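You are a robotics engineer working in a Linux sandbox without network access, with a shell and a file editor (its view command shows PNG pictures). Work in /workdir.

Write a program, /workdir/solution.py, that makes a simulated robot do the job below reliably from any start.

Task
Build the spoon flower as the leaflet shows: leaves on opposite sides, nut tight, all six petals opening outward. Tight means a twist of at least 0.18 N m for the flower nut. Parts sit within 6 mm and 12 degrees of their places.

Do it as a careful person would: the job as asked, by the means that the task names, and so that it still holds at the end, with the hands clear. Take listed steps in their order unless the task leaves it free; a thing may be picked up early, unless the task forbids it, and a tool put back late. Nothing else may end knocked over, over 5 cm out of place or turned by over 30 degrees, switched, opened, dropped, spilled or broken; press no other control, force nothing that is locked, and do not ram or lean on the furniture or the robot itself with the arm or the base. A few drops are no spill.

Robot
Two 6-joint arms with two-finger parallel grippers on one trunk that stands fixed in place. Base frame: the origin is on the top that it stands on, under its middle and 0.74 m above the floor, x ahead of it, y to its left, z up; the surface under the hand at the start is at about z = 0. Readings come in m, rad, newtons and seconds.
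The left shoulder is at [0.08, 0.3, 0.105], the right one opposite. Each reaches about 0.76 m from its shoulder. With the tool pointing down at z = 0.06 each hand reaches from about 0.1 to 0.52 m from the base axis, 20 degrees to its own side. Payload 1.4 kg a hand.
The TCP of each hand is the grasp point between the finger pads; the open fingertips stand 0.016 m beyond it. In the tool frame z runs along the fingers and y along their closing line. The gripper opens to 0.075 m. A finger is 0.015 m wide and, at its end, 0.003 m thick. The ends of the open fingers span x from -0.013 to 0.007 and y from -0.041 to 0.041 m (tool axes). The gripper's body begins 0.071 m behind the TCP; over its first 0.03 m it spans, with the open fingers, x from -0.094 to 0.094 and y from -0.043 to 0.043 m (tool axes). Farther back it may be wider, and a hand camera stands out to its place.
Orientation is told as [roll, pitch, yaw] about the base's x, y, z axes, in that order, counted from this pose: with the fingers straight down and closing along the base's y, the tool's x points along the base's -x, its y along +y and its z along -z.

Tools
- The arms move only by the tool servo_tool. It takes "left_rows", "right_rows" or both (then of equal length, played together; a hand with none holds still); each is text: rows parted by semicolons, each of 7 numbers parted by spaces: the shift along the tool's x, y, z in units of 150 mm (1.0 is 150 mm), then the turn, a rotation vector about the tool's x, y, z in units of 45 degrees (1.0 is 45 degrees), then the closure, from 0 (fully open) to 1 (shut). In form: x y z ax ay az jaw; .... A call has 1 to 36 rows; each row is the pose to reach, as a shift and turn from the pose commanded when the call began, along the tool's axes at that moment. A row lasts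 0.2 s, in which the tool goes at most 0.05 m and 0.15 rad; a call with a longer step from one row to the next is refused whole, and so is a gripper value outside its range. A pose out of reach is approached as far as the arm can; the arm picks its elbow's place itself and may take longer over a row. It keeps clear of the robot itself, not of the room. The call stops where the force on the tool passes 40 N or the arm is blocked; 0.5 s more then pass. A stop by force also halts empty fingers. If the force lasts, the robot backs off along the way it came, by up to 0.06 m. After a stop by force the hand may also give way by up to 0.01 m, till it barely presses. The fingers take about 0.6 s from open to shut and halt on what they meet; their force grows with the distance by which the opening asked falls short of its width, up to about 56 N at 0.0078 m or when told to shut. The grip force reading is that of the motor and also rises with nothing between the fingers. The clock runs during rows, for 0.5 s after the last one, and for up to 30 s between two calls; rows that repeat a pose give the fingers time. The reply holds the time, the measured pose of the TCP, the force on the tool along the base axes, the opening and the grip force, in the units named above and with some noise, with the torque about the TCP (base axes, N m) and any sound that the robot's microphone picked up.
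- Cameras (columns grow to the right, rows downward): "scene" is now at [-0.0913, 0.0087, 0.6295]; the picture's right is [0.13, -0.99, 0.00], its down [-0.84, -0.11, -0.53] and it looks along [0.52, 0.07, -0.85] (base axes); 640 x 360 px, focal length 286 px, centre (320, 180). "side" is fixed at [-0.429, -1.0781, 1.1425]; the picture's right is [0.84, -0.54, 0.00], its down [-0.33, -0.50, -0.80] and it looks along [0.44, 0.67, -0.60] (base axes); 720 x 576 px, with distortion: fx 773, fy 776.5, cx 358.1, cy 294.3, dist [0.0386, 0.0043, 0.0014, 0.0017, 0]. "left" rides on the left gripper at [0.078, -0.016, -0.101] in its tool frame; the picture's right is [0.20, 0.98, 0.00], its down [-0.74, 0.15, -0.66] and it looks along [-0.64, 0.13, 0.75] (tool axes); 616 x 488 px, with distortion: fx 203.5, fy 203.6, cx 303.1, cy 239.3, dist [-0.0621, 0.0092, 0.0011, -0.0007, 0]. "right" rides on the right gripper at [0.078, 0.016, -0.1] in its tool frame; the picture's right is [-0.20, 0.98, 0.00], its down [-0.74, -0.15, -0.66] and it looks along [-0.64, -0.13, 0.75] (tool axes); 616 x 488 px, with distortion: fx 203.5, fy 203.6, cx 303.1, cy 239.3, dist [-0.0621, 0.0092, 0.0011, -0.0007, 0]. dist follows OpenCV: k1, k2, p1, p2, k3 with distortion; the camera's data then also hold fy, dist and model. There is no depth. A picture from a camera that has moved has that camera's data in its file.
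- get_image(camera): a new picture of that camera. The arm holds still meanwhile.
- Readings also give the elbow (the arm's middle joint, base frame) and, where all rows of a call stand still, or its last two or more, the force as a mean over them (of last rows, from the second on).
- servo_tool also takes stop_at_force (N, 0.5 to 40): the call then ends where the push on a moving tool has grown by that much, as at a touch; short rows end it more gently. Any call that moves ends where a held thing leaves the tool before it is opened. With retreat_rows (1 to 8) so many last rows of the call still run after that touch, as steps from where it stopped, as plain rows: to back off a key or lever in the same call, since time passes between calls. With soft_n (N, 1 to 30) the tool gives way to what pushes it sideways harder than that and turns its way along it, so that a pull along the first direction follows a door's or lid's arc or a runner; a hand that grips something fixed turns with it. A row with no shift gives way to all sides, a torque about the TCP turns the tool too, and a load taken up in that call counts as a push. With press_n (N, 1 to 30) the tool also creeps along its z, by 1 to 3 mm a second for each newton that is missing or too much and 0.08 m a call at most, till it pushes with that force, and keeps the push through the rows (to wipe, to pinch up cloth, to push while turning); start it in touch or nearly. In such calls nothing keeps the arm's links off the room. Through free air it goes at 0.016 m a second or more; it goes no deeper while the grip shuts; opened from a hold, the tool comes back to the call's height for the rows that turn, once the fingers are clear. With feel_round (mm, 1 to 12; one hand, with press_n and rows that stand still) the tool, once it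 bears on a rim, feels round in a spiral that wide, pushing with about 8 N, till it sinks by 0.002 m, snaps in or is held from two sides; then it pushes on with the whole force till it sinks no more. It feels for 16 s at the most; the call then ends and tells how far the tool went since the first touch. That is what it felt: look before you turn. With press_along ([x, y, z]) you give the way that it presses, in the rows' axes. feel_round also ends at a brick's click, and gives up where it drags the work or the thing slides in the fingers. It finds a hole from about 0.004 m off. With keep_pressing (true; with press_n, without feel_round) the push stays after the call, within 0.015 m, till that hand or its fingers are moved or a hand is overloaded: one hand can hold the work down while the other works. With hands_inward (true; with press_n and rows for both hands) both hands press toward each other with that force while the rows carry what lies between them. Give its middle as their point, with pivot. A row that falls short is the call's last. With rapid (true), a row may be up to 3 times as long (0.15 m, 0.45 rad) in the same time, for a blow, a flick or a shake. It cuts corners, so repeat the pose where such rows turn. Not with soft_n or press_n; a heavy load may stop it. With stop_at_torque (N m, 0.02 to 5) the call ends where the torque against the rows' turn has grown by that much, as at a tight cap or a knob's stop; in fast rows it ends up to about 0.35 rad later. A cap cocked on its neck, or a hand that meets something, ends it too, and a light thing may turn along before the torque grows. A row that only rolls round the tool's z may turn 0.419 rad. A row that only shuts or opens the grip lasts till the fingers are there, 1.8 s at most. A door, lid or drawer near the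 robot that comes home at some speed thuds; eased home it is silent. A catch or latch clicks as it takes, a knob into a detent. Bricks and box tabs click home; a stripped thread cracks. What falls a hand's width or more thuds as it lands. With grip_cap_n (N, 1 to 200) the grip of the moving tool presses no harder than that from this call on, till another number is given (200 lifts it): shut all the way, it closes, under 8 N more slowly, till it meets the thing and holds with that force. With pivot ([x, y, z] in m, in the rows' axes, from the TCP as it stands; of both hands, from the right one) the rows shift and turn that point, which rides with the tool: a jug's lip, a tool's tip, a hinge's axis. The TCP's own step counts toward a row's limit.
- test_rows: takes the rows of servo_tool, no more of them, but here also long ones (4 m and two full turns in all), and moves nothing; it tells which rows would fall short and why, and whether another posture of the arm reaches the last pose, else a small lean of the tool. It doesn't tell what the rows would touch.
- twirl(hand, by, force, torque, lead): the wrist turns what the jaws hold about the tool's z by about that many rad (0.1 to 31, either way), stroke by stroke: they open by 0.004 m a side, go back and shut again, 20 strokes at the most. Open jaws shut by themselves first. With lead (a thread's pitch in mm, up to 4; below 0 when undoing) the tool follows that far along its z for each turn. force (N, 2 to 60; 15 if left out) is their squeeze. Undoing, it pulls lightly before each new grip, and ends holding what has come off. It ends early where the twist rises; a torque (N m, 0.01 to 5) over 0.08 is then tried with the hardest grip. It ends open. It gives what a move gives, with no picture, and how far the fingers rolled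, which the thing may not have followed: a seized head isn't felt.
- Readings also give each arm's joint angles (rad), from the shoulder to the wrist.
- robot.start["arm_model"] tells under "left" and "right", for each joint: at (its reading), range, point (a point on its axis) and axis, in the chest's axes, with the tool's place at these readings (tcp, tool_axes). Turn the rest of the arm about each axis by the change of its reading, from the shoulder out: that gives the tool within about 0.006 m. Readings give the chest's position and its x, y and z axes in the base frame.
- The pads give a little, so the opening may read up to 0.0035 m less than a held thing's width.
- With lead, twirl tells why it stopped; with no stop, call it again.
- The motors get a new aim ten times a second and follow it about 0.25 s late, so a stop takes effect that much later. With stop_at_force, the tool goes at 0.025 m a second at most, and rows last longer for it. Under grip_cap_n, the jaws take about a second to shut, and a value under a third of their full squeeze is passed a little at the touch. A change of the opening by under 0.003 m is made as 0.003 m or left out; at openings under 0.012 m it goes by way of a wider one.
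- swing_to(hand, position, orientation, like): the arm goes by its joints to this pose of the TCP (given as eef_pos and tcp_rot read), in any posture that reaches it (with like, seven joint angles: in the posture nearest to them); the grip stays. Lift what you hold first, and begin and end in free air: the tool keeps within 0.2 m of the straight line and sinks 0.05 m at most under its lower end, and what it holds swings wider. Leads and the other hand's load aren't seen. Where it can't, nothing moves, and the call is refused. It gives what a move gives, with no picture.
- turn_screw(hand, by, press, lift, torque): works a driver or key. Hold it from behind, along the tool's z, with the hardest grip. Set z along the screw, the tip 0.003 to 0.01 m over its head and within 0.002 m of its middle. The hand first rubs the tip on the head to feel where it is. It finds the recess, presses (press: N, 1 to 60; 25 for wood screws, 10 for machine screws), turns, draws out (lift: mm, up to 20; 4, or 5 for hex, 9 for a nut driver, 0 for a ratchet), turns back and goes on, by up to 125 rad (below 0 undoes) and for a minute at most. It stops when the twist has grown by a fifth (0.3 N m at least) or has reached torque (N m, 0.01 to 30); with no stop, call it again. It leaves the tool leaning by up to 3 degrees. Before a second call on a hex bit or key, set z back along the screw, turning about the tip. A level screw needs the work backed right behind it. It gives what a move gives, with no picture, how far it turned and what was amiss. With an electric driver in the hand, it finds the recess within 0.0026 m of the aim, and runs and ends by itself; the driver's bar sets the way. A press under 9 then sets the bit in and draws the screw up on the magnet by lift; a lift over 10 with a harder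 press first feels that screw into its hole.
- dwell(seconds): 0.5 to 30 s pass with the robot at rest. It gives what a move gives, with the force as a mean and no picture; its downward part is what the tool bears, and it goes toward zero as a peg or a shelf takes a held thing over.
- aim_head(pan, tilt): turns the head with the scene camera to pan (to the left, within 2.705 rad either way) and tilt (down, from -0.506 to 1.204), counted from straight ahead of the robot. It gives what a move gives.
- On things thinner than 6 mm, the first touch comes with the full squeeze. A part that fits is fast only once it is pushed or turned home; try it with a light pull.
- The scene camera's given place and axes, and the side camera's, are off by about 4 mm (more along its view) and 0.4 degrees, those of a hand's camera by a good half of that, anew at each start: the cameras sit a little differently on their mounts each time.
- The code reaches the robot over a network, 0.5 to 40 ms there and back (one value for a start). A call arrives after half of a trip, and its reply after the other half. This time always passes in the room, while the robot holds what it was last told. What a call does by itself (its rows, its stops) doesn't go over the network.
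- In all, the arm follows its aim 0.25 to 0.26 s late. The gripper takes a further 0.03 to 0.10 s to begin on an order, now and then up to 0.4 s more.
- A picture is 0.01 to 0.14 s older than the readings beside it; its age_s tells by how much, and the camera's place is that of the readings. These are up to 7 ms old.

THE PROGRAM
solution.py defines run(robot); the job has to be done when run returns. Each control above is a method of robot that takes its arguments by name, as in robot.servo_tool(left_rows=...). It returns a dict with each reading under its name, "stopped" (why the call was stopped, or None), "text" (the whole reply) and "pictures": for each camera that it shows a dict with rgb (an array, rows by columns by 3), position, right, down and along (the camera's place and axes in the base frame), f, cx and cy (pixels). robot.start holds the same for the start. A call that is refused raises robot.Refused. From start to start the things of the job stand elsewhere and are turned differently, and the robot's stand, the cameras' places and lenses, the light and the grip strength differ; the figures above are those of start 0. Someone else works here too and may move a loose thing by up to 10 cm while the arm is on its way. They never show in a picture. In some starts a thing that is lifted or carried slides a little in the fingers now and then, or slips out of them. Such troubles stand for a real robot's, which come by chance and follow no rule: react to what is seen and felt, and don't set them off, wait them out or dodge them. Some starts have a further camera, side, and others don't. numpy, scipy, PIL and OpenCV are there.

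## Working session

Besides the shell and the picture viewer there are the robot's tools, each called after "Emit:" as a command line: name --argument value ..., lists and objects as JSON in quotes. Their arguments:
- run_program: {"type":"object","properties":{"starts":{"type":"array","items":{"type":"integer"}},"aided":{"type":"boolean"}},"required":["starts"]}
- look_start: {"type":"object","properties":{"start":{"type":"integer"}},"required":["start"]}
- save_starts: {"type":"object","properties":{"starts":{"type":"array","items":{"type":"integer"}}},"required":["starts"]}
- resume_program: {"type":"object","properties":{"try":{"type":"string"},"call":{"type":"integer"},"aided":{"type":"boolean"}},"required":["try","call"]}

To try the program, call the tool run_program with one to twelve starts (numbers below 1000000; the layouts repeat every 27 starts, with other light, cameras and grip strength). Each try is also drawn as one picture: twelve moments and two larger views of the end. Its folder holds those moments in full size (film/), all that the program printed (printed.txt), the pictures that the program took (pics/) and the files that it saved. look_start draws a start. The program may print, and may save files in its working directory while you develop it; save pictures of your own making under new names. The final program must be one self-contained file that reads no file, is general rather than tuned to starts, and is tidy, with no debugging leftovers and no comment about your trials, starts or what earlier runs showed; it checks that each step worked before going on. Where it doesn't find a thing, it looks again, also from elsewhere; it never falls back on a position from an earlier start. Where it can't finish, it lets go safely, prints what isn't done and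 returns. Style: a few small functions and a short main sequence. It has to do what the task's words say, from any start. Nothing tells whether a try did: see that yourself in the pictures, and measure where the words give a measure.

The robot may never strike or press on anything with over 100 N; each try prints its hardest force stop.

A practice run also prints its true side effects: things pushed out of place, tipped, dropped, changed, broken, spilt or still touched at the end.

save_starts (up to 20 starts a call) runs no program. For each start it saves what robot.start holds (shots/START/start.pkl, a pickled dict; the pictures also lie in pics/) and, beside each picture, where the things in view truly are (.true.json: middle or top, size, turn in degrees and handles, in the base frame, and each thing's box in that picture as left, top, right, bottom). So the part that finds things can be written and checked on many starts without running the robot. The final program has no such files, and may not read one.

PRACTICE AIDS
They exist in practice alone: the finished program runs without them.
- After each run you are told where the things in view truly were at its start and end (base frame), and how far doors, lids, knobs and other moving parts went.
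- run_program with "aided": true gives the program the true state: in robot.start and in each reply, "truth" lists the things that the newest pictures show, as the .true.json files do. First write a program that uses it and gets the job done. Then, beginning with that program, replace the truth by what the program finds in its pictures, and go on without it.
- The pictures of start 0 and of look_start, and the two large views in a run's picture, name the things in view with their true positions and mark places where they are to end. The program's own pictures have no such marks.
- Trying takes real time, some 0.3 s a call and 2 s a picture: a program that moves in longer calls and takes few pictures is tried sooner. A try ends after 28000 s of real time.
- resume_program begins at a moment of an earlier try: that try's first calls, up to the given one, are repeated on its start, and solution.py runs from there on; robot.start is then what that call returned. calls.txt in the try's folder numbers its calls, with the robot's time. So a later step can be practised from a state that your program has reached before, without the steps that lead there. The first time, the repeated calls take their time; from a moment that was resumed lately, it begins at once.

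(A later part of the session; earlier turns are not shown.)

```bash
cd /workdir; cat src/a_base.py src/b_camera.py src/c_shapes.py src/d_fit.py
```

```text
"""Builds the spoon flower of the leaflet."""
import contextlib
import copy
import functools
import itertools
import operator

import cv2
import numpy as np
from scipy import ndimage
from scipy.linalg import block_diag
from scipy.spatial import ConvexHull, cKDTree
from scipy.spatial.transform import Rotation

MM, DEG = 0.001, np.pi / 180
RNG = np.random.default_rng(0)


class Failed(Exception):
    """A step did not work."""


class Blocked(Failed):
    """There is no free way."""


# ---------------------------------------------------------------- poses: 4 x 4 matrices or stacks of them

def shift(x=0.0, y=0.0, z=0.0):
    xyz = np.stack(np.broadcast_arrays(x, y, z), -1)
    T = np.tile(np.eye(4), xyz.shape[:-1] + (1, 1))
    T[..., :3, 3] = xyz
    return T


def turn(axis, angle):
    i, j = {"x": (1, 2), "y": (2, 0), "z": (0, 1)}[axis]
    T = np.tile(np.eye(4), np.shape(angle) + (1, 1))
    T[..., i, i] = T[..., j, j] = np.cos(angle)
    T[..., j, i], T[..., i, j] = np.sin(angle), -np.sin(angle)
    return T


def twist(v):
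    """The pose with shift v[:3] and rotation vector v[3:]."""
    T = shift(*v[:3])
    T[:3, :3] = Rotation.from_rotvec(v[3:]).as_matrix()
    return T


def untwist(T):
    return np.r_[T[:3, 3], Rotation.from_matrix(T[:3, :3]).as_rotvec()]


def adjoint(T):
    """The matrix that turns small twists in that frame into twists in the base frame."""
    R = T[:3, :3]
    return np.block([[R, np.cross(T[:3, 3], R.T).T], [np.zeros((3, 3)), R]])


def apply(T, points):
    return np.atleast_2d(points) @ np.swapaxes(T[..., :3, :3], -1, -2) + T[..., None, :3, 3]


def unit(v):
    return v / (np.linalg.norm(v, axis=-1, keepdims=True) + 1e-12)


def wrap(angle, period=2 * np.pi):
    return (angle + period / 2) % period - period / 2


def heading(v):
    return np.arctan2(v[..., 1], v[..., 0])


inv, norm, first = np.linalg.inv, np.linalg.norm, operator.itemgetter(0)
DOWN = turn("y", np.pi)


def pointing(yaw, tilt):
    """A hand with level closing line whose fingers lean from straight down toward yaw."""
    return turn("z", yaw) @ turn("y", -np.asarray(tilt)) @ DOWN


# ---------------------------------------------------------------- kinematics

SHOULDER = {"left": np.array([0.06, 0.3, 0.105]), "right": np.array([0.06, -0.3, 0.105])}
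LINKS = [shift(x=0.02), shift(z=0.264), shift(-0.06, 0, 0.245), shift(z=0.074), shift(), shift(0.044, 0, 0.1662)]
AXES = "zyyyxz"
LOW = np.array([-2.5, -1.535, 0.55, -1.535, -1.42, -2.059])
HIGH = np.array([2.5, 2.059, 3.054, 1.535, 1.42, 2.059])


def frames(side, q):
    """The frames of the six joints and of the tool."""
    T, out = shift(*SHOULDER[side]), []
    for j in range(6):
        out.append(T @ turn(AXES[j], q[..., j]))
        T = out[-1] @ LINKS[j]
    return out + [T]


def forward(side, q):
    return frames(side, q)[-1]


def backward(side, T):
    """Joint angles for tool poses; out of reach they lie outside the limits."""
    wrist = (T @ inv(LINKS[5]))[..., :3, 3] - SHOULDER[side]
    base = heading(wrist)
    M = turn("z", -base) @ T
    pitch = wrap(np.arctan2(M[..., 0, 2], M[..., 2, 2]) - 2) + 2
    r = np.hypot(wrist[..., 0], wrist[..., 1]) - 0.02 - 0.074 * np.sin(pitch)
    z = wrist[..., 2] - 0.074 * np.cos(pitch)
    upper, fore = 0.264, np.hypot(0.245, 0.06)
    bend = np.arccos(np.clip((r * r + z * z - upper ** 2 - fore ** 2) / (2 * upper * fore), -1, 1))
    lean = np.arctan2(r, z) - np.arctan2(fore * np.sin(bend), upper + fore * np.cos(bend))
    elbow = bend + np.arctan2(0.06, 0.245)
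    return np.stack([base, lean, elbow, pitch - lean - elbow, -np.arcsin(np.clip(M[..., 1, 2], -1, 1)),
                     np.arctan2(M[..., 1, 0], M[..., 1, 1])], -1)


def slack(q):
    """How far the joints are from their limits, and the wrist from the first joint's axis."""
    lean, fore, pitch = np.moveaxis(np.cumsum(q[..., 1:4], -1), -1, 0)
    radius = 0.02 + 0.264 * np.sin(lean) + 0.245 * np.sin(fore) - 0.06 * np.cos(fore) + 0.074 * np.sin(pitch)
    return np.minimum(np.minimum(q - LOW, HIGH - q).min(-1), 5 * (radius - 0.06))


def jacobian(side, q):
    """The twist of the hand for each joint."""
    return np.array([adjoint(F)[:, 3 + "xyz".index(axis)] for F, axis in zip(frames(side, q), AXES)]).T


def sag(side, q):
    """The pattern in which the joints give under the arm's weight."""
    F = frames(side, q)
    torque = np.zeros(np.shape(q))
    for mass, link, centre in (1.4, 1, (0, 0, 0.13)), (1, 2, (-0.03, 0, 0.12)), (0.8, 4, (0, 0, 0)), (0.8, 5, (0.015, 0, 0.08)):
        for j in range(1, link + 1):
            lever = apply(F[link], centre)[..., 0, :] - F[j][..., :3, 3]
            torque[..., j] -= 9.81 * mass * np.cross(F[j][..., :3, "xyz".index(AXES[j])], lever)[..., 2]
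    return torque * np.array([0, 0.05, 0.1, 0.25, 0.7, 0]) * DEG
# ---------------------------------------------------------------- cameras

MOUNT = {"left": twist([0.07816, -0.01608, -0.10106, -0.59919, -0.48825, 1.30391]),
         "right": twist([0.07807, 0.01617, -0.10019, -0.51501, -0.63256, 1.68987])}
# An arm's errors: six joint zeros, six plays, the sag, six figures each for its own seat and its camera's.
ERROR_MEAN = np.r_[np.zeros(6), np.array([0.1, 0.03, 0.04, 0.08, 0.2, 0.25]) * DEG, 1.1, 0, 0, 0, 0, -0.8 * DEG, np.zeros(7)]
ERROR_SPREAD = np.r_[np.array([0.2, 1, 1.2, 2.5, 1.6, 2.2, 0.06, 0.03, 0.04, 0.06, 0.15, 0.2]) * DEG, 0.4,
                     [20 * MM] * 3, [0.4 * DEG] * 3, [2 * MM] * 3, [0.25 * DEG] * 3]
JOINT_NOISE = np.array([0.06, 0.04, 0.05, 0.08, 0.12, 0.15]) * DEG
HOME = np.array([0, 0.431, 1.328, 1.384, 0, 0])     # in this posture the hand's place is read nearly right


def joint_errors(side, q, play):
    """The matrix that turns an arm's errors into true minus read joint angles."""
    return np.c_[np.eye(6), -np.diag(play), sag(side, q), np.zeros((6, 12))]


def hand_motion(side, q, play):
    """The matrix that turns small changes of an arm's errors into the twist of its hand."""
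    seat = np.c_[np.zeros((6, 13)), adjoint(shift(*SHOULDER[side])), np.zeros((6, 6))]
    return jacobian(side, q) @ joint_errors(side, q, play) + seat


def error_weight(side):
    """The inverse covariance of an arm's errors."""
    at_home = (adjoint(shift(*-forward(side, HOME)[:3, 3])) @ hand_motion(side, HOME, np.zeros(6)))[:3] / (3 * MM)
    return np.diag(ERROR_SPREAD ** -2) + at_home.T @ at_home


class View:
    """A picture and the pose of its camera."""

    def __init__(self, picture, arm, robot_balls):
        self.rgb, self.arm = picture["rgb"], arm
        self.f = np.array([picture["f"], picture.get("fy", picture["f"])])
        self.centre = np.array([picture["cx"], picture["cy"]])
        self.dist = np.array(picture.get("dist", np.zeros(5)), float)
        self.T = shift(*picture["position"])
        self.T[:3, :3] = Rotation.from_matrix(np.c_[picture["right"], picture["down"], picture["along"]]).as_matrix()
        if arm:
            self.q = backward(arm.side, self.T @ inv(MOUNT[arm.side]))
            self.play, self.gap, self.noise = arm.play, arm.gap, np.zeros(6)
            self.place()
        self.open = self.past_robot(robot_balls)

    def past_robot(self, balls):
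        """The mask of the pixels in which the robot is not in the way."""
        rows, columns = np.mgrid[2:self.rgb.shape[0]:4, 2:self.rgb.shape[1]:4]
        reach = balls[:, :3] - self.eye
        ahead = self.rays(np.c_[columns.ravel(), rows.ravel()]) @ reach.T
        free = (ahead < np.sqrt(np.maximum((reach ** 2).sum(1) - balls[:, 3] ** 2, 0))).all(1)
        mask = cv2.resize(free.reshape(rows.shape).astype(np.uint8), self.rgb.shape[1::-1])
        for solid in hand_solids(self.gap) if self.arm else []:
            cv2.fillConvexPoly(mask, cv2.convexHull(self.project(apply(self.hand, solid.points)).astype(np.int32)), 0)
        return cv2.erode(mask, np.ones((7, 7)), borderValue=0)

    def place(self):
        errors = joint_errors(self.arm.side, self.q, self.play) @ self.arm.errors
        self.hand = self.arm.base @ forward(self.arm.side, self.q + errors + self.noise)
        self.T = self.hand @ self.arm.mount()

    def motion(self):
        """How the camera moves with its arm's errors and with the noise of its own joint angles."""
        return np.c_[hand_motion(self.arm.side, self.q, self.play)[:, :-6], adjoint(self.T), jacobian(self.arm.side, self.q)]

    @property
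    def eye(self):
        return self.T[:3, 3]

    def project(self, points):
        """Pixels of points; those behind the camera land outside the picture."""
        P = (points - self.eye) @ self.T[:3, :3]
        z = np.maximum(P[..., 2], 1e-4)
        x, y = np.clip(P[..., 0] / z, -2.5, 2.5), np.clip(P[..., 1] / z, -2.5, 2.5)
        k1, k2, p1, p2, k3 = self.dist
        r = x * x + y * y
        return np.stack([x * k + 2 * p1 * x * y + p2 * (r + 2 * x * x),
                         y * k + 2 * p2 * x * y + p1 * (r + 2 * y * y)], -1) * self.f + self.centre

    def flat(self, pixels):
        """Pixels as undistorted points at unit depth."""
        points = ((pixels - self.centre) / self.f).reshape(-1, 1, 2)
        return cv2.undistortPointsIter(points, np.eye(3), self.dist, None, None, (3, 30, 1e-9))[:, 0]

    def rays(self, pixels):
        return unit(np.c_[self.flat(pixels), np.ones(len(pixels))]) @ self.T[:3, :3].T

    def inside(self, pixels, border=3):
        return ((pixels > border) & (pixels < np.array(self.rgb.shape[1::-1]) - 1 - border)).all(-1)

    def shows(self, pixels):
        return sample(self.open, pixels) > 0
# ---------------------------------------------------------------- shapes, in millimetres

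def thin(points, pitch):
    return points[np.unique(np.round(points / pitch), axis=0, return_index=True)[1]]


class Solid:
    """A convex body with points along its edges."""

    def __init__(self, points, pitch=2.0):
        self.points = np.asarray(points, float) * MM
        hull = ConvexHull(self.points)
        self.planes = np.unique(hull.equations.round(7), axis=0)
        rows = []
        for a, (corners, neighbours) in enumerate(zip(hull.simplices, hull.neighbors)):
            for k, b in enumerate(neighbours):
                if a < b and hull.equations[a, :3] @ hull.equations[b, :3] < 0.99999:
                    p, q = self.points[np.delete(corners, k)]
                    if np.cross(*hull.equations[[a, b], :3]) @ (q - p) < 0:
                        p, q = q, p
                    n = max(1, round(norm(q - p) / (pitch * MM)))
                    rows += [(p + (q - p) * (i + 0.5) / n, unit(q - p), *hull.equations[[a, b], :3]) for i in range(n)]
        self.edges = np.array(rows)

    def skin(self, pitch=2.5 * MM):
        """Points all over the surface."""
        points = []
        for corners in self.points[ConvexHull(self.points).simplices]:
            n = int(norm(corners - np.roll(corners, 1, 0), axis=1).max() / pitch) + 1
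            points.append(np.array([(i, j, n - i - j) for i in range(n + 1) for j in range(n + 1 - i)]) / n @ corners)
        return thin(np.vstack(points), pitch)

    def hides(self, eye, points, margin):
        """Which of the points lie behind this body, grown by the margin."""
        height = self.planes[:, :3] @ eye + self.planes[:, 3] - margin
        rate = (points - eye) @ self.planes[:, :3].T
        with np.errstate(divide="ignore", invalid="ignore"):
            t = -height / rate
        return np.where(rate < 0, t, 0).max(1) < np.where(rate >= 0, t, 1).min(1).clip(max=1)


def box(x, y, z):
    return np.array(list(itertools.product(x, y, z)), float)


def ring(radius, z, n=24, phase=0.0):
    angle = phase + np.arange(n) * 2 * np.pi / n
    return np.c_[radius * np.cos(angle), radius * np.sin(angle), np.full(n, z)]


def drum(radius, low, high, n=24, phase=0.0):
    return np.r_[ring(radius, low, n, phase), ring(radius, high, n, phase)]


FINGER = np.array([(6.5, 0, 16), (-8.5, 0, 16), (6.5, 3, 16), (-8.5, 3, 16), (6.5, 0, -70), (6.5, 23, -70),
                   (-85, 0, -70), (-85, 23, -70)], float)
PALM = Solid(box((-105, 5), (-45, 45), (-110, -68)), 20)
WRIST = Solid(drum(31, -200, -105, 12) - [44, 0, 0], 20)


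@functools.lru_cache(64)
def hand_solids(gap):
    finger = FINGER + [0, gap / 2 / MM, 0]
    return [Solid(finger, 20), Solid(finger * [1, -1, 1], 20), PALM, WRIST]


class Shape:
    """A thing: convex solids and the rims of the holes in their tops."""

    def __init__(self, solids, rims=()):
        self.solids, self.rims = [Solid(points) for points in solids], list(rims)
        self.points = np.vstack([s.points for s in self.solids])
        lids = [Solid(np.r_[rim, rim - [0, 0, 10]], 1.5).edges for rim in rims]
        self.middle = (self.points.min(0) + self.points.max(0)) / 2
        self.skin = np.vstack([s.skin() for s in self.solids])
        self.edges = np.vstack([s.edges for s in self.solids] + [e[(abs(e[:, 1, 2]) < 0.5) & (e[:, 0, 2] > e[:, 0, 2].mean())]
                                                                 for e in lids])

    def near(self, point, radius):
        """The same with only the edges around that point."""
        piece = copy.copy(self)
        piece.edges = self.edges[norm(self.edges[:, 0] - point, axis=1) < radius]
        return piece


def bar(p, q, width, thickness):
    """A bar between two points (x, z)."""
    across = unit(np.array([q[1] - p[1], 0, p[0] - q[0]])) * thickness / 2
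    return [np.array([x, y, z]) + side * across for x, z in (p, q) for y in (-width / 2, width / 2) for side in (-1, 1)]


def bowl(frame, length, width, egg):
    """A spoon's bowl with its rim in the frame's x-y plane."""
    x, y, _ = ring(1, 0, 36).T
    rim = np.c_[x * length / 2, y * width / 2 * (1 - egg * x), 0 * x]
    return apply(frame, np.vstack([rim * k - [0, 0, 7 * (1 - k * k)] for k in (1, 0.75, 0.4)]) * MM) / MM


def hexagon(radius, low, high):
    """A six-sided prism with a flat toward x."""
    return drum(radius, low, high, 6, np.pi / 6)


def six(points):
    return list(apply(turn("z", np.arange(6) * np.pi / 3), points))


BOWLS = {"leaf": shift(0.059, 0, 0.029) @ turn("y", -32.6 * DEG), "petal": shift(0.0239, 0, 0.0533) @ turn("y", -51.2 * DEG)}
PEGS = (-110, -55), (-110, 0), (-110, 55), (-50, 55), (20, 55), (100, -45), (100, 40)
SHAPES = {
    "stand": Shape([np.r_[drum(55, 0, 16, 48), ring(52, 20, 48)], hexagon(4.65, 20, 169), np.r_[drum(3.9, 169, 188), ring(3, 189)]]),
    "petal board": Shape([box((-135, 135), (-75, 75), (1.5, 9))]
                         + [box((x - 3, x + 3), (y - 5, y + 5), (10, 22.5)) for x in (-105, -15, 75) for y in (-40, 40)]),
    "stem board": Shape([box((-140, 140), (-85, 85), (1.5, 9))] + [box((x - 12, x + 12), (23, 31), (10, 19.5)) for x in (-50, 20)]
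                        + [drum(3.5, 10, 22, 12) + [x, y, 0] for x, y in PEGS]),
    "sleeve": Shape([drum(8, 0, 36)], [ring(5.2, 36)]),
    "leaf": Shape([hexagon(10.4, 0, 12), bar((9, 3), (32.5, 15), 6, 3), bowl(BOWLS["leaf"], 62, 36, 0.18)],
                  [ring(4.8, 12, 6, np.pi / 6)]),
    "holder": Shape([drum(26, 0, 4.3, 36), hexagon(12.5, 4, 18)] + six(box((17.4, 23.6), (-5, 5), (4, 18))),
                    [ring(4.8, 18, 6, np.pi / 6)] + six(box((19.3, 21.7), (-3.2, 3.2), (18,)))),
    "disc": Shape([drum(15, 0, 8, 36)], [ring(4.5, 8)]),
    "nut": Shape([drum(7.8, 0, 13), np.r_[drum(12.5, 14, 25), drum(11.5, 13, 26)]], [ring(4, 26)]),
    "petal": Shape([box((-1.1, 1.1), (-3, 3), (0, 24)), bar((0, 24), (7.2, 33.2), 6, 2), bowl(BOWLS["petal"], 57, 37, 0.15)]),
}
# ---------------------------------------------------------------- fitting shapes to the edges in pictures

def tones(view):
    """Lightness and two colour channels, all independent of the exposure."""
    if not hasattr(view, "tones"):
        log = np.log(cv2.GaussianBlur(view.rgb.astype(np.float32), (0, 0), 0.7) + 12)
        r, g, b = cv2.split(log)
        colour = cv2.GaussianBlur(np.dstack([2 * (r - g), r + g - 2 * b]), (0, 0), 0.6)
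        view.tones = np.dstack([(r + 2 * g + b) / 4, colour])
    return view.tones


def sample(image, pixels):
    flat = pixels.reshape(-1, 2).astype(np.float32)
    flat = np.pad(flat, ((0, -len(flat) % 512 or 512 * (not len(flat))), (0, 0))).reshape(-1, 512, 2)
    values = cv2.remap(image, flat, None, cv2.INTER_LINEAR, borderMode=cv2.BORDER_REPLICATE)
    return values.reshape(flat.size // 2, -1)[:pixels.size // 2].reshape(pixels.shape[:-1] + image.shape[2:])


def outline(shape, T, view, screens=()):
    """Points (in the shape's frame) of the edges that the view shows, and their outward normals in the picture."""
    eye = apply(inv(T), view.eye)[0]
    point, along, left, right = np.swapaxes(shape.edges, 0, 1)
    a, b = ((eye - point) * left).sum(1) > 0, ((eye - point) * right).sum(1) > 0
    keep = (a != b) | (a & b & ((left * right).sum(1) < 0.7))
    point, along = point[keep], along[keep] * np.where(a[keep], -1, 1)[:, None]
    keep = view.inside(view.project(apply(T, point)))
    for solid in shape.solids:
        keep &= ~solid.hides(eye, point, -0.1 * MM)
    for solids, S in list(screens) + ([(hand_solids(view.gap), view.hand)] if view.arm else []):
        for solid in solids:
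            keep &= ~solid.hides(apply(inv(S), view.eye)[0], apply(inv(S) @ T, point), 0.8 * MM)
    point, along = point[keep], along[keep]
    step = view.project(apply(T, point + along * MM)) - view.project(apply(T, point))
    return point, unit(step)[:, ::-1] * [1, -1]


def slopes(view, pixels, normals, reach):
    """Offsets along the normals, and how sharply the tone changes there."""
    offsets = np.arange(-reach - 1, reach + 1.01, 0.5)
    strip = sample(tones(view), pixels[:, None] + offsets[:, None] * normals[:, None])
    return offsets[1:-1], norm(strip[:, 2:] - strip[:, :-2], axis=-1)


def nearest_edges(view, pixels, normals, reach):
    """How far along its normal each pixel is from an edge, and how clear that edge is (0 to 1)."""
    offsets, slope = slopes(view, pixels, normals, reach)
    peak = (slope[:, 1:-1] >= slope[:, :-2]) & (slope[:, 1:-1] >= slope[:, 2:])
    merit = peak * np.sqrt(slope[:, 1:-1]) * np.exp(-0.7 * (offsets[1:-1] / reach) ** 2)
    i, k = np.arange(len(pixels)), merit.argmax(1) + 1
    before, at, after = slope[i, k - 1], slope[i, k], slope[i, k + 1]
    between = np.clip(0.5 * (before - after) / (before - 2 * at + after - 1e-9), -0.5, 0.5)
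    return offsets[k] + 0.5 * between, peak[i, k - 1] * at ** 2 / (at ** 2 + 0.04 ** 2)


def shifted_edges(view, pixels, normals, reach):
    """The same for the one shift of all the pixels that lays them best on edges."""
    offsets, slope = slopes(view, pixels, normals, reach)
    shifts = np.mgrid[-reach:reach + 1, -reach:reach + 1].reshape(2, -1)
    miss = normals @ shifts[:, norm(shifts, axis=0) <= reach]
    met = np.take_along_axis(slope / (slope + 0.06), np.round(2 * (miss - offsets[0])).astype(int), 1)
    best = (met - 0.1 * (miss / reach) ** 2).sum(0).argmax()
    return miss[:, best], met[:, best]


def colour_edges(view, pixels, outward, reach, colour):
    """The same for the edges at which that colour ends."""
    width = 5 if reach > 15 else 3
    offsets = np.arange(-reach - width, reach + width + 1)
    strip = sample(view.colours, (pixels[:, None] + offsets[:, None] * outward[:, None]).round()) == list(COLOURS).index(colour)
    drop = ndimage.correlate1d(strip / width, [1] * width + [0] + [-1] * width)[:, width:-width]
    best = (drop - 0.2 * (offsets[width:-width] / reach) ** 2).argmax(1)
    return offsets[width + best], (drop[np.arange(len(best)), best] > 0.7) * view.shows(pixels) * 0.3


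def evidence(shape, T, view, reach, screens=(), colour=None):
    """Normal equations for the twist that takes the shape's edges to those in the picture, and how well each is met."""
    points, normals = outline(shape, T, view, screens)
    points = apply(T, points)
    pixels = view.project(points)
    if reach > 5 and colour and hasattr(view, "colours"):
        miss, clear = colour_edges(view, pixels, normals, reach, colour)
    else:
        miss, clear = (shifted_edges if reach > 5 else nearest_edges)(view, pixels, normals, reach)
    pull = ((view.project(points + 1e-5 * np.eye(3)[:, None]) - pixels) * normals).sum(-1).T / 1e-5
    J = np.c_[pull, np.cross(points, pull)]
    density = min(1, view.f[0] * 2 * MM / norm(T[:3, 3] - view.eye))
    trust = density * clear / (1 + (miss / (0.35 * reach)) ** 2) ** 2 / (0.4 * reach) ** 2
    return J.T @ (J * trust[:, None]), J.T @ (trust * miss), clear * np.exp(-0.5 * (miss / 0.6) ** 2)


def fit(shape, T, views, spread, reaches=(4, 3, 2, 2, 1.5, 1.5), screens=(), loose=0.7 * MM, colour=None, frame=None):
    """Refines a pose. The spread tells how far it may move along and about the frame's axes, or else its own.
    Each camera may be off by loose across its ray, and by more along it, since a thing's size tells little of
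    its distance. Returns the pose and how well each of its edge points is met."""
    start, offsets, middle = T, np.zeros((len(views), 3)), apply(T, shape.edges[:, 0].mean(0))[0]
    axes = adjoint(np.eye(4) if frame is None else inv(T) @ frame) * spread
    doubts = [loose ** 2 * np.eye(3) + np.outer(ray, ray) * 0.05 ** 2 for ray in [middle - view.eye for view in views]]
    weight = inv(block_diag(axes @ axes.T, *doubts))
    for reach in reaches:
        H, g, found = weight.copy(), -weight @ np.r_[untwist(inv(start) @ T), offsets.ravel()], [np.zeros(1)]
        for k, view in enumerate(views):
            seen = shift(*offsets[k]) @ T
            A, b, met = evidence(shape, seen, view, reach, screens, colour)
            M = np.c_[adjoint(seen), np.kron(np.eye(len(views))[k], np.eye(6, 3))]
            H, g, found = H + M.T @ A @ M, g + M.T @ b, found + [met]
        change = np.linalg.solve(H, g)
        T, offsets = T @ twist(change[:6]), offsets + change[6:].reshape(-1, 3)
    return T, np.concatenate(found)


def best_fit(shape, starts, views, spread, *more, **options):
    """The best of the fits from several poses."""
    return max((fit(shape, T, views, spread, *more, **options) for T in starts), key=lambda each: (each[1] - 0.25).sum())


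def search(shape, T, views, spread, *more, frame=None, **options):
    """The best fit from that pose and from random ones within the spread, and then from others ever nearer to it."""
    frame = T if frame is None else frame
    for scale in 1, 0.6, 0.3:
        starts = [T] + [frame @ twist(jolt) @ inv(frame) @ T for jolt in RNG.normal(0, scale, (8, 6)) * spread]
        T, met = best_fit(shape, starts, views, spread, *more, frame=frame, **options)
    return T, met


def calibrate(arms, views, things, reaches):
    """Adjusts the arms' errors and the things' poses together till all pictures agree."""
    starts = [thing.T for thing in things]
    blocks = [error_weight(arm.side) for arm in arms] + [np.diag(JOINT_NOISE ** -2)] * len(views)
    blocks += [np.diag(thing.spread ** -2) for thing in things]
    weight, cuts = block_diag(*blocks), np.cumsum([len(block) for block in blocks])[:-1]
    column = dict(zip([*arms, *views, *things], np.split(np.arange(len(weight)), cuts)))
    for reach in reaches:
        state = np.concatenate([arm.errors - ERROR_MEAN for arm in arms] + [view.noise for view in views]
                               + [untwist(inv(start) @ thing.T) for start, thing in zip(starts, things)])
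        H, g = weight.copy(), -weight @ state
        for view in views:
            motion = view.motion()
            for thing in things:
                if norm(thing.middle - view.eye) < 0.55:
                    A, b, _ = evidence(thing.shape, thing.T, view, reach, colour=KINDS[thing.kind][0])
                    M, k = np.c_[-motion, adjoint(thing.T)], np.r_[column[view.arm], column[view], column[thing]]
                    H[np.ix_(k, k)] += M.T @ A @ M
                    g[k] += M.T @ b
        change = np.linalg.solve(H, g)
        for arm in arms:
            arm.errors = arm.errors + change[column[arm]]
        for view in views:
            view.noise = view.noise + change[column[view]]
            view.place()
        for thing in things:
            thing.T = thing.T @ twist(change[column[thing]])
```

```bash
cd /workdir; cat src/e_arm.py src/f_room.py src/g_world.py src/h_grasp.py
```

```text
# ---------------------------------------------------------------- arms

WIGGLE = np.array([0.4, 0.42, -0.7, 0.8, 0.8, 0.8]) * DEG   # twice this, to and fro, just frees the joints from friction


class Arm:
    """An arm, with the model that turns its readings into true poses."""

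    def __init__(self, robot, side):
        self.robot, self.side = robot, side
        self.errors, self.play = ERROR_MEAN.copy(), np.zeros(6)
        self.q, self.jaw, self.bias = None, 0.0, np.zeros(6)
        self.read(robot.start)
        self.resume()

    def read(self, reply):
        T = shift(*reply[self.side + "_eef_pos"])
        T[:3, :3] = Rotation.from_euler("xyz", reply[self.side + "_tcp_rot"]).as_matrix()
        q = backward(self.side, T @ DOWN)
        if self.q is not None:
            self.play = np.clip(self.play + np.where(abs(q - self.q) > 0.1 * DEG, q - self.q, 0) / (0.25 * DEG), -1, 1)
        self.q, self.gap, self.reply = q, reply[self.side + "_finger_gap"], reply

    def resume(self):
        """Makes the present pose the commanded one."""
        self.command = forward(self.side, self.q)
        angles = Rotation.from_matrix((self.command @ DOWN)[:3, :3]).as_euler("xyz")
        self.read(self.robot.swing_to(hand=self.side, position=self.command[:3, 3].tolist(), orientation=angles.tolist()))

    @property
    def base(self):
        return shift(*SHOULDER[self.side]) @ twist(self.errors[13:19]) @ shift(*-SHOULDER[self.side])

    def mount(self):
        return MOUNT[self.side] @ twist(self.errors[-6:])

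    def offsets(self, q):
        return self.errors[:6] + self.errors[12] * sag(self.side, q)

    def true(self, q):
        return self.base @ forward(self.side, q + self.offsets(q))

    @property
    def pose(self):
        return self.true(self.q - self.errors[6:12] * self.play)

    def joints(self, T):
        """The readings at which the hand has that true pose."""
        q = backward(self.side, inv(self.base) @ T)
        return q - self.offsets(q - self.errors[:6])

    def send(self, path, **options):
        """Commands one set of joint angles a row."""
        for at in range(0, len(path), 36):
            poses = forward(self.side, np.array(path[at:at + 36]))
            rows = [np.r_[untwist(T) / np.repeat([0.15, np.pi / 4], 3), self.jaw] for T in inv(self.command) @ poses]
            text = "; ".join(" ".join(f"{x:.7f}" for x in row) for row in rows)
            self.read(self.robot.servo_tool(**{self.side + "_rows": text}, **options))
            self.command = poses[-1]
            if self.reply["stopped"] or any("out of reach" in key for key in self.reply):
                reason = self.reply["stopped"] or "out of reach"
                self.resume()
                raise Failed(f"the {self.side} arm stopped: {reason}")

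    def steps(self, path, stride=1.0):
        """The way through these joint angles, cut into rows."""
        rows, last = [], backward(self.side, self.command)
        for q in path:
            T = forward(self.side, np.linspace(last, q, 12))
            moves = np.array([untwist(step) for step in inv(T[:-1]) @ T[1:]])
            size = 11 * max(norm(moves[:, :3], axis=1).max() / 0.04, norm(moves[:, 3:], axis=1).max() / 0.125)
            rows += list(np.linspace(last, q, max(1, int(np.ceil(size / stride))) + 1)[1:])
            last = q
        return rows

    def travel(self, path, stride=1.0):
        self.send(self.steps(path, stride) + [path[-1]] * 2)

    def wiggle(self, path, strength=2.3, fade=4):
        """Follows the path with a slight tremble, which frees the joints from friction and then dies away."""
        sizes = np.r_[np.full(len(path), strength), np.linspace(strength, 1.4, fade + 1)[1:], 0]
        path = np.array(list(path) + [path[-1]] * (fade + 1))
        size = WIGGLE + [0, abs(sag(self.side, path[-1])[1]), 0, 0, 0, 0]     # a loaded shoulder has more friction
        self.send(path - self.bias + np.outer(sizes * (-1) ** np.arange(len(sizes)), size), rapid=True)
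        self.play = np.zeros(6)

    def settle(self, T, within=0.6 * MM, tries=3):
        """Brings the hand, in free air, exactly to a pose nearby."""
        for _ in range(tries):
            q = self.joints(T)
            self.wiggle(self.steps([q], 0.3), 3.1, 10)
            self.bias = np.clip(self.bias + 0.4 * (self.q - q), -0.7 * DEG, 0.7 * DEG)
            if norm((self.pose - T)[:3, 3]) < within:
                break

    def glide(self, start, end, step=2 * MM, strength=2.3):
        """Moves the hand slowly along a straight line."""
        move = untwist(inv(start) @ end)
        n = max(2, int(np.ceil(max(norm(move[:3]) / step, norm(move[3:]) / (15 * step)))))
        self.wiggle(self.joints(np.array([start @ twist(move * (i + 1) / n) for i in range(n)])), strength)

    def grip(self, gap, force=200):
        """Opens the fingers to that gap, or for 0 shuts them with that force."""
        self.jaw = float(np.clip(1 - gap / 0.075, 0, 1))
        self.send([backward(self.side, self.command)] * (2 if gap else 6), grip_cap_n=force)
# ---------------------------------------------------------------- keeping clear of things

def chain(p, q, radius, n):
    """Balls (x, y, z, radius) along a line, from millimetres."""
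    return np.c_[np.linspace(p, q, n), np.full(n, radius)] * MM


def finger_balls():
    balls = []
    for z in (14.5, 10, 4, -3, -12, -24, -40, -58):
        radius, back = 1.5 + (16 - z) * 0.116, -8.5 - (16 - z) * 0.89
        balls.append(chain((6.5 - radius, radius, z), (back + radius, radius, z), radius, 5))
    return np.vstack(balls)


FINGER_BALLS = finger_balls()
HAND_BALLS = np.vstack([chain((-16, y, -90), (-86, y, -90), 25, 4) for y in (-25, 0, 25)]
                       + [chain((-44, 0, -125), (-44, 0, -170), 35, 2), chain((0, 0, -130), (70, 0, -130), 14, 4)])
LENS_BALL = np.array([[92, 20, -120, 24]]) * MM
LINK_BALLS = {1: chain((0, 0, 60), (0, 0, 264), 42, 5), 2: np.r_[chain((0, -18, 0), (0, 18, 0), 45, 2),
              chain((-60, 0, 50), (-60, 0, 245), 38, 5)],
              3: np.r_[chain((0, 0, 37), (0, 0, 74), 45, 2), chain((-40, 0, 74), (-70, 0, 74), 31, 2)]}
GUARD = chain((-20, -40, -90), (-20, 40, -90), 45, 2)   # the hand as the robot's own guard against collisions sees it
TRUNK = np.vstack([chain((0, 0, 10), (0, 0, 50), 50, 2), chain((0, 0, 80), (-120, 0, 450), 30, 10)]
                  + [chain(s / MM - [0, 0, 85], s / MM, 73, 3) for s in SHOULDER.values()])


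def carry(T, balls):
    centres = apply(T, balls[:, :3])
    return np.concatenate([centres, np.broadcast_to(balls[:, 3:], centres.shape[:-1] + (1,))], -1)


def hand_balls(side, gap):
    finger = FINGER_BALLS + [0, gap / 2, 0, 0]
    return np.vstack([finger, finger * [1, -1, 1, 1], HAND_BALLS, LENS_BALL * [1, 1 if side == "right" else -1, 1, 1]])


def body(arm, q, gap):
    """Balls that cover the hand, and others that cover the arm."""
    hand = arm.true(q)
    F = frames(arm.side, backward(arm.side, hand))
    links = np.concatenate([carry(F[j], balls) for j, balls in LINK_BALLS.items()], -2)
    return carry(hand, hand_balls(arm.side, gap)), links


def apart(balls, others):
    """The least distance between two sets of balls."""
    centres = norm(balls[..., :, None, :3] - others[..., None, :, :3], axis=-1)
    return (centres - balls[..., :, None, 3] - others[..., None, :, 3]).min((-1, -2))


class Space:
    """The free space of one arm, as things stand."""

    def __init__(self, arm, other, points, limits):
        self.arm, self.tree, self.limits = arm, cKDTree(points, balanced_tree=False, compact_nodes=False), limits
        self.other = np.array([[0, 0, -9, 0]])
        if other:
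            hand, links = body(other, other.q, other.gap)
            self.other = np.vstack([hand[:2 * len(FINGER_BALLS):7], hand[2 * len(FINGER_BALLS):], links])

    def free(self, balls):
        """How far the balls are from the things and from the bench."""
        distance = self.tree.query(balls[..., :3], distance_upper_bound=0.09)[0]
        return (np.minimum(distance, balls[..., 2]) - balls[..., 3]).min(-1)

    def clearance(self, q, gap, load=None):
        """The room left at these joint angles; all but the fingers need 8 mm more."""
        hand, links = body(self.arm, q, gap)
        fingers, bulk = np.split(hand, [2 * len(FINGER_BALLS)], -2)
        outer = np.concatenate([fingers[..., ::7, :], bulk], -2)
        whole = np.concatenate([outer, links], -2)
        inside = np.minimum(whole[..., :3] - self.limits[0], self.limits[1] - whole[..., :3]).min(-1) - whole[..., 3]
        guard = np.concatenate([outer, carry(self.arm.true(q), GUARD)], -2)
        room = [self.free(bulk), self.free(links), apart(guard, TRUNK), apart(guard, links[..., :5, :]),
                apart(links[..., 5:, :], TRUNK), apart(whole, self.other) - 2 * MM, inside.min(-1)]
        room = np.minimum(np.min(room, 0) - 8 * MM, self.free(fingers))
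        if load is not None:
            load = carry(self.arm.true(q), load)
            room = np.min([room, self.free(load), apart(load[..., ::5, :], np.r_[TRUNK, self.other])], 0)
        return np.where(slack(q) > 0, room, -1)

    def advance(self, a, b, gap, load, ends, margin):
        """How far the straight way between joint angles stays clear by the margin, or near its ends by what they have."""
        q = np.linspace(a, b, 2 + int(abs(b - a).max() / 0.04))
        tips = forward(self.arm.side, q)[:, :3, 3]
        need = np.min([np.minimum(room - MM + 12 * margin * norm(tips - tip, axis=1), margin) for tip, room in ends], 0)
        for at in range(0, len(q), 12):
            tight = np.flatnonzero(self.clearance(q[at:at + 12], gap, load) < need[at:at + 12])
            if len(tight):
                return q[max(0, at + tight[0] - 2)]
        return b

    def route(self, start, goal, gap, load=None):
        """Joint angles that lead to the goal: two trees of free ways grow, mostly upward, till they meet."""
        side, pair = self.arm.side, np.array([start, goal])
        ends = list(zip(forward(side, pair)[:, :3, 3], self.clearance(pair, gap, load)))
        for margin in (15 * MM, 8 * MM, 2 * MM) if ends[1][1] > -8 * MM else ():
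            advance = functools.partial(self.advance, gap=gap, load=load, ends=ends, margin=margin)
            trees, new = [[[start]], [[goal]]], [start]
            for attempt in range(200):
                grown, facing = trees[attempt % 2], trees[1 - attempt % 2]
                if attempt:
                    way = grown[RNG.integers(len(grown)) * RNG.integers(2)]
                    raised = shift(*RNG.normal(0, 0.02 + attempt * 5e-4, 2), RNG.uniform(0.02, 0.2)) @ forward(side, way[-1])
                    aim = np.clip(backward(side, raised) + RNG.normal(0, attempt * 3e-3, 6), LOW + 0.1, HIGH - 0.1)
                    new = way + [advance(way[-1], aim)]
                    if norm(new[-1] - way[-1]) < 0.05:
                        continue
                    grown.append(new)
                rest = min(facing, key=lambda way: norm(way[-1] - new[-1]))
                end = advance(rest[-1], new[-1])
                if end is new[-1]:
                    way = (new + rest[::-1])[::1 - 2 * (attempt % 2)]
                    for i in range(len(way)):
                        far = next((k for k in range(len(way) - 1, i + 1, -1) if advance(way[i], way[k]) is way[k]), i + 1)
                        del way[i + 1:far]
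                    return way[1:]
                if norm(end - rest[-1]) > 0.05:
                    facing.append(rest + [end])
        raise Blocked(f"no free way for the {side} arm")
# ---------------------------------------------------------------- what is known of the bench

FOLDED = np.array([0, -20, 75, 80, 0, 0]) * DEG
FIXTURES = "stand", "stem board", "petal board"
# The steps of the leaflet: the part, its height on the stand in mm and its turn in degrees.
STEPS = [("sleeve", 20, 0), ("leaf", 56, 0), ("sleeve", 68, 0), ("leaf", 104, 180), ("sleeve", 116, 0), ("holder", 152, 0),
         ("disc", 170, 0), ("nut", 185, 0)] + [("petal", 155.5, yaw) for yaw in (0, 120, 240, 60, 180, 300)]
LEAF, HOLDER, NUT = 1, 5, 7


class Part:
    def __init__(self, kind, T, score=1.0):
        self.kind, self.shape, self.T, self.score = kind, SHAPES[kind], T, score
        self.arm, self.hold, self.width = None, None, None
        self.spread = np.array([0.03, 0.03, 1e-4, 1e-4, 1e-4, 0.2] if kind in FIXTURES else [5 * MM] * 3 + [0.1] * 3)

    @property
    def middle(self):
        return apply(self.T, self.shape.middle)[0]

    def load(self):
        """Balls that cover the part, in the frame of the hand that holds it."""
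        points = apply(self.hold, thin(self.shape.skin, 5 * MM))
        return np.c_[points, np.full(len(points), MM)]


class World:
    def __init__(self, robot):
        self.robot, self.left, self.right = robot, Arm(robot, "left"), Arm(robot, "right")
        self.arms, self.parts, self.end = (self.left, self.right), [], None
        self.built, self.tight = {}, False                      # for each step done, its part's pose on the stand
        self.stand = Part("stand", turn("z", -np.pi / 2))       # its x is the way that the first leaf points
        self.clutter, self.limits = np.array([[0, 0, -1.0]]), np.array([[-0.35, -0.8, -1], [0.9, 0.9, 2]])

    def other(self, arm):
        return self.right if arm is self.left else self.left

    def look(self, arm=None):
        """A picture by the arm's camera, or else by the head's."""
        camera, balls = arm.side if arm else "scene", [np.minimum(TRUNK, [9, 9, 9, 45 * MM])]
        for each in self.arms:
            hand, links = body(each, each.q, each.gap)
            balls += [links + [0, 0, 0, 10 * MM]] + ([] if each is arm else [hand + [0, 0, 0, 3 * MM]])
        return View(self.robot.get_image(camera=camera)["pictures"][camera], arm, np.vstack(balls))

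    def loose(self, kind):
        return [part for part in self.parts if part.kind == kind]

    def to_do(self):
        return [step for step in range(len(STEPS)) if step not in self.built]

    def seat(self, step):
        """Where the part of a step belongs."""
        kind, height, yaw = STEPS[step]
        if kind == "petal":
            holder = self.built.get(HOLDER, np.eye(4))
            return self.stand.T @ turn("z", heading(holder[:3, 0]) + yaw * DEG) @ shift(20.5 * MM, 0, height * MM)
        return self.stand.T @ turn("z", yaw * DEG) @ shift(z=height * MM)

    def record(self, step, T):
        """Notes that the part of a step sits on the stand in that pose, or for None that it does not."""
        self.built.pop(step, None)
        if T is not None:
            self.built[step] = inv(self.stand.T) @ T
        pieces = [(SHAPES["stand"], np.eye(4))] + [(SHAPES[STEPS[k][0]], pose) for k, pose in self.built.items()]
        self.stand.shape = Shape([apply(pose, solid.points) / MM for shape, pose in pieces for solid in shape.solids],
                                 [apply(pose, rim * MM) / MM for shape, pose in pieces for rim in shape.rims])

    def held(self, arm):
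        return next((part for part in self.parts if part.arm is arm), None)

    def space(self, arm, without=(), alone=False, later=False):
        """The arm's free space. Alone, the other arm is taken to be out of the way; later, the flower to be finished."""
        for part in self.parts:
            if part.arm:
                part.T = part.arm.pose @ part.hold
        things = [part for part in self.parts if part.arm is not arm and part not in without]
        things += [Part(STEPS[step][0], self.seat(step)) for step in self.to_do() if later]
        points = np.vstack([self.clutter] + [apply(part.T, part.shape.skin) for part in things])
        return Space(arm, None if alone else self.other(arm), points, self.limits)

    def follow(self, arm, goal):
        """Takes the arm to these joint angles along a free way."""
        part = self.held(arm)
        for q in self.space(arm).route(arm.q, goal, arm.gap, part and part.load()):
            arm.travel([q])

    def make_room(self, arm, poses):
        """Sends the other arm off if it is in the way of these hand poses."""
        q, part = arm.joints(poses), self.held(arm)
        with_it, alone = (self.space(arm, alone=alone).clearance(q, arm.gap, part and part.load()) for alone in (False, True))
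        if (with_it < np.minimum(alone, 10 * MM)).any():
            self.park(self.other(arm))

    def move(self, arm, T):
        """Takes the hand to a pose, if need be after sending the other arm off."""
        self.make_room(arm, T)
        try:
            self.follow(arm, arm.joints(T))
        except Blocked:
            self.park(self.other(arm))
            self.follow(arm, arm.joints(T))

    def open(self, arm, gap):
        """Sets the empty fingers to that gap, if need be after drawing back from what is near."""
        space = self.space(arm)
        if min(space.clearance(arm.q, each) for each in np.linspace(arm.gap, gap, 8)) < 3 * MM:
            self.park(arm)
        arm.grip(gap)

    def park(self, arm):
        """Folds the arm up, turned away from the other one."""
        folded = FOLDED + np.outer([25, 10, 0, -10], [DEG if arm is self.left else -DEG, 0, 0, 0, 0, 0])
        self.follow(arm, folded[np.minimum(self.space(arm).clearance(folded, arm.gap), 0.02).argmax()])
# ---------------------------------------------------------------- choosing a grasp

PAD = shift(2 * MM, 0, 11.5 * MM)      # the spot on the finger pads that meets a part
SPARE, LIFT = 12 * MM, 35 * MM         # how much wider than a part the fingers open, and from how far they come
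AROUND, OVER = range(0, 360, 12), range(-180, 180, 6)
FACES = BOWLS["petal"] @ shift(12 * MM, 0, -3 * MM) @ turn("x", np.pi / 2)
# How a part is held to be mounted: its width there, the spots, and the hand's headings, tilts and best tilt.
MAIN_GRASPS = [("sleeve", 16, [shift(z=25 * MM)], AROUND, range(0, 91, 9), 54),
               ("leaf", 18, [shift(z=6 * MM), shift(z=8.5 * MM)], (-150, -30, 30, 150), range(-20, 66, 5), 55),
               ("holder", 47.2, [shift(z=12.5 * MM)], range(30, 360, 60), range(-10, 46, 5), 25),
               ("disc", 30, [shift(z=7.7 * MM)], AROUND, range(0, 41, 5), 20),
               ("nut", 25, [shift(z=19 * MM)], AROUND, range(20, 41, 5), 30),
               ("petal", 36, [shift(21.3 * MM, 0, 50.1 * MM)], (0, 180), range(-180, 180, 4), 58),
               ("petal", 7, [FACES], (0, 180), OVER, 50)]
# How it is held so that the other hand can take it over.
OTHER_GRASPS = [("sleeve", 16, [shift(z=7 * MM)], AROUND, range(90, 181, 9), 120),
                ("leaf", 6, [shift(22 * MM, 0, 9.5 * MM)], (0, 180), OVER, 150),
                ("holder", 52, [shift(z=2 * MM)], AROUND, range(135, 181, 9), 180),
                ("disc", 30, [shift(z=0.3 * MM)], AROUND, range(140, 181, 8), 180),
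                ("nut", 15.6, [shift(z=5 * MM)], AROUND, range(72, 181, 9), 135),
                ("petal", 6, [shift(z=9 * MM), shift(z=19 * MM)], (0, 180), OVER, 100),
                ("petal", 39, [BOWLS["petal"] @ shift(-3 * MM)], (-25, 25, 155, 205), range(-60, 61, 6), 0)]


class Grasps:
    """Poses of the hand in a part's frame, the merit of each, and how wide the part is there."""

    def __init__(self, poses, merit, width):
        self.poses, self.merit, self.width = poses, merit, width

    def rated(self, room, least=-2 * MM):
        """Those that have at least that much room, which adds to their merit; the best come first."""
        merit = self.merit + np.minimum(room, 4 * MM) + 3 * np.minimum(room - MM, 0)
        order = np.argsort(-merit)
        order = order[room[order] >= least]
        return Grasps(self.poses[order], merit[order], self.width)

    def some(self, count):
        """The best and a few others."""
        keep = np.unique(np.geomspace(1, len(self.merit), count).astype(int)) - 1 if len(self.merit) > count else slice(None)
        return Grasps(self.poses[keep], self.merit[keep], self.width)

    @property
    def best(self):
        return self.merit.max(initial=-np.inf)


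def family(kind, width, spots, yaws, tilts, best):
    poses = np.array([spot @ pointing(yaw * DEG, tilt * DEG) @ inv(PAD) for spot in spots for yaw in yaws for tilt in tilts])
    balls = carry(poses, hand_balls("left", (width + 4) * MM))
    poses = poses[(cKDTree(SHAPES[kind].skin).query(balls[..., :3])[0] - balls[..., 3]).min(1) > MM]
    return Grasps(poses, -abs(np.arccos(-poses[:, 2, 2].clip(-1, 1)) / DEG - best) * 0.05 * MM, width * MM)


@functools.cache
def grasps(kind, main=True):
    return [family(*row) for row in (MAIN_GRASPS if main else OTHER_GRASPS) if row[0] == kind]


def room_along(space, stations):
    """The least clearance over stations, each a stack of hand poses and a gap. Near the joints' limits it counts less."""
    q = [space.arm.joints(poses) for poses, _ in stations]
    ease = np.min([slack(each) for each in q], 0)
    room = np.where(ease > 3 * DEG, (ease / DEG - 2) * 0.4 * MM, -1)
    for each, (_, gap) in zip(q, stations):
        good = room > -2 * MM
        if good.any():
            room[good] = np.minimum(room[good], space.clearance(each[good], gap))
    return room


def to_pick(space, T, choice, least=-2 * MM):
    """The grasps with which the hand can come down on a part that lies in that pose."""
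    poses, width = T @ choice.poses, choice.width
    stations = [(shift(z=lift) @ poses, width + SPARE) for lift in (0, LIFT / 3, LIFT)] + [(poses, width)]
    return choice.rated(room_along(space, stations), least)


def resting(kind, pitch):
    """The pose of a part that rests in that pitch on the bench, at the origin."""
    lean = turn("y", pitch * DEG)
    skin = apply(lean, SHAPES[kind].skin)
    return shift(*-skin[:, :2].mean(0), -skin[:, 2].min()) @ lean


def pitch_of(part):
    return max(KINDS[part.kind][1], key=lambda pitch: turn("y", pitch * DEG)[2, :3] @ part.T[2, :3])


def from_above(kind, pitch, choice):
    """The grasps that keep the hand off the bench, wherever a part may lie in that pitch."""
    balls = carry(resting(kind, pitch) @ choice.poses, hand_balls("left", choice.width + SPARE))
    fingers, bulk = np.split(balls[..., 2] - balls[..., 3], [2 * len(FINGER_BALLS)], 1)
    return choice.rated(np.minimum(fingers.min(1), bulk.min(1) - 8 * MM), 1.5 * MM)


def free_places(space, kind, pitches):
    """Random poses in which a part could rest on the bare bench."""
    for _ in range(1500):
        place = shift(*RNG.uniform([0.1, -0.3], [0.5, 0.45])) @ turn("z", RNG.uniform(0, 2 * np.pi))
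        place = place @ resting(kind, RNG.choice(pitches))
        points = apply(place, SHAPES[kind].skin[::10])
        if space.tree.query(points)[0].min() > 22 * MM and (points < space.limits[1] - 0.1).all():
            yield place


def ways_to_move(world, part, later=False):
    """Each arm with the grasps in which it can pick the part up."""
    spaces = [world.space(arm, [part], alone=True, later=later) for arm in world.arms]
    return [(space.arm, to_pick(space, part.T, choice).some(30))
            for space in spaces for choice in grasps(part.kind) + grasps(part.kind, False)]


def ease(world, part, later=False):
    return max(choice.best for _, choice in ways_to_move(world, part, later))


def better_place(world, part, taker, wanted):
    """An arm, its grasps and a place to put the part, from where the taker can pick it up as wanted."""
    spaces = {arm: world.space(arm, [part], alone=True, later=True) for arm in world.arms}
    ways, found = ways_to_move(world, part), []
    for count, place in enumerate(free_places(spaces[taker], part.kind, [pitch_of(part)])):
        after = to_pick(spaces[taker], place, wanted.some(30), MM).best
        for arm, choice in ways:
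            if choice.best > -1 and (after > -1 or count % 10 == 0):
                there = to_pick(spaces[arm], place, choice)
                merit = there.best + max(after, -0.05) - norm(place[:2, 3] - [0.25, 0]) / 100
                found += [(merit, arm, there, place)] * len(there.poses[:1])
        if count > 60 and sum(merit > -0.02 for merit, *_ in found) > 8:
            break
    if not found:
        raise Failed(f"no way to move a {part.kind}")
    return max(found, key=first)[1:]
```

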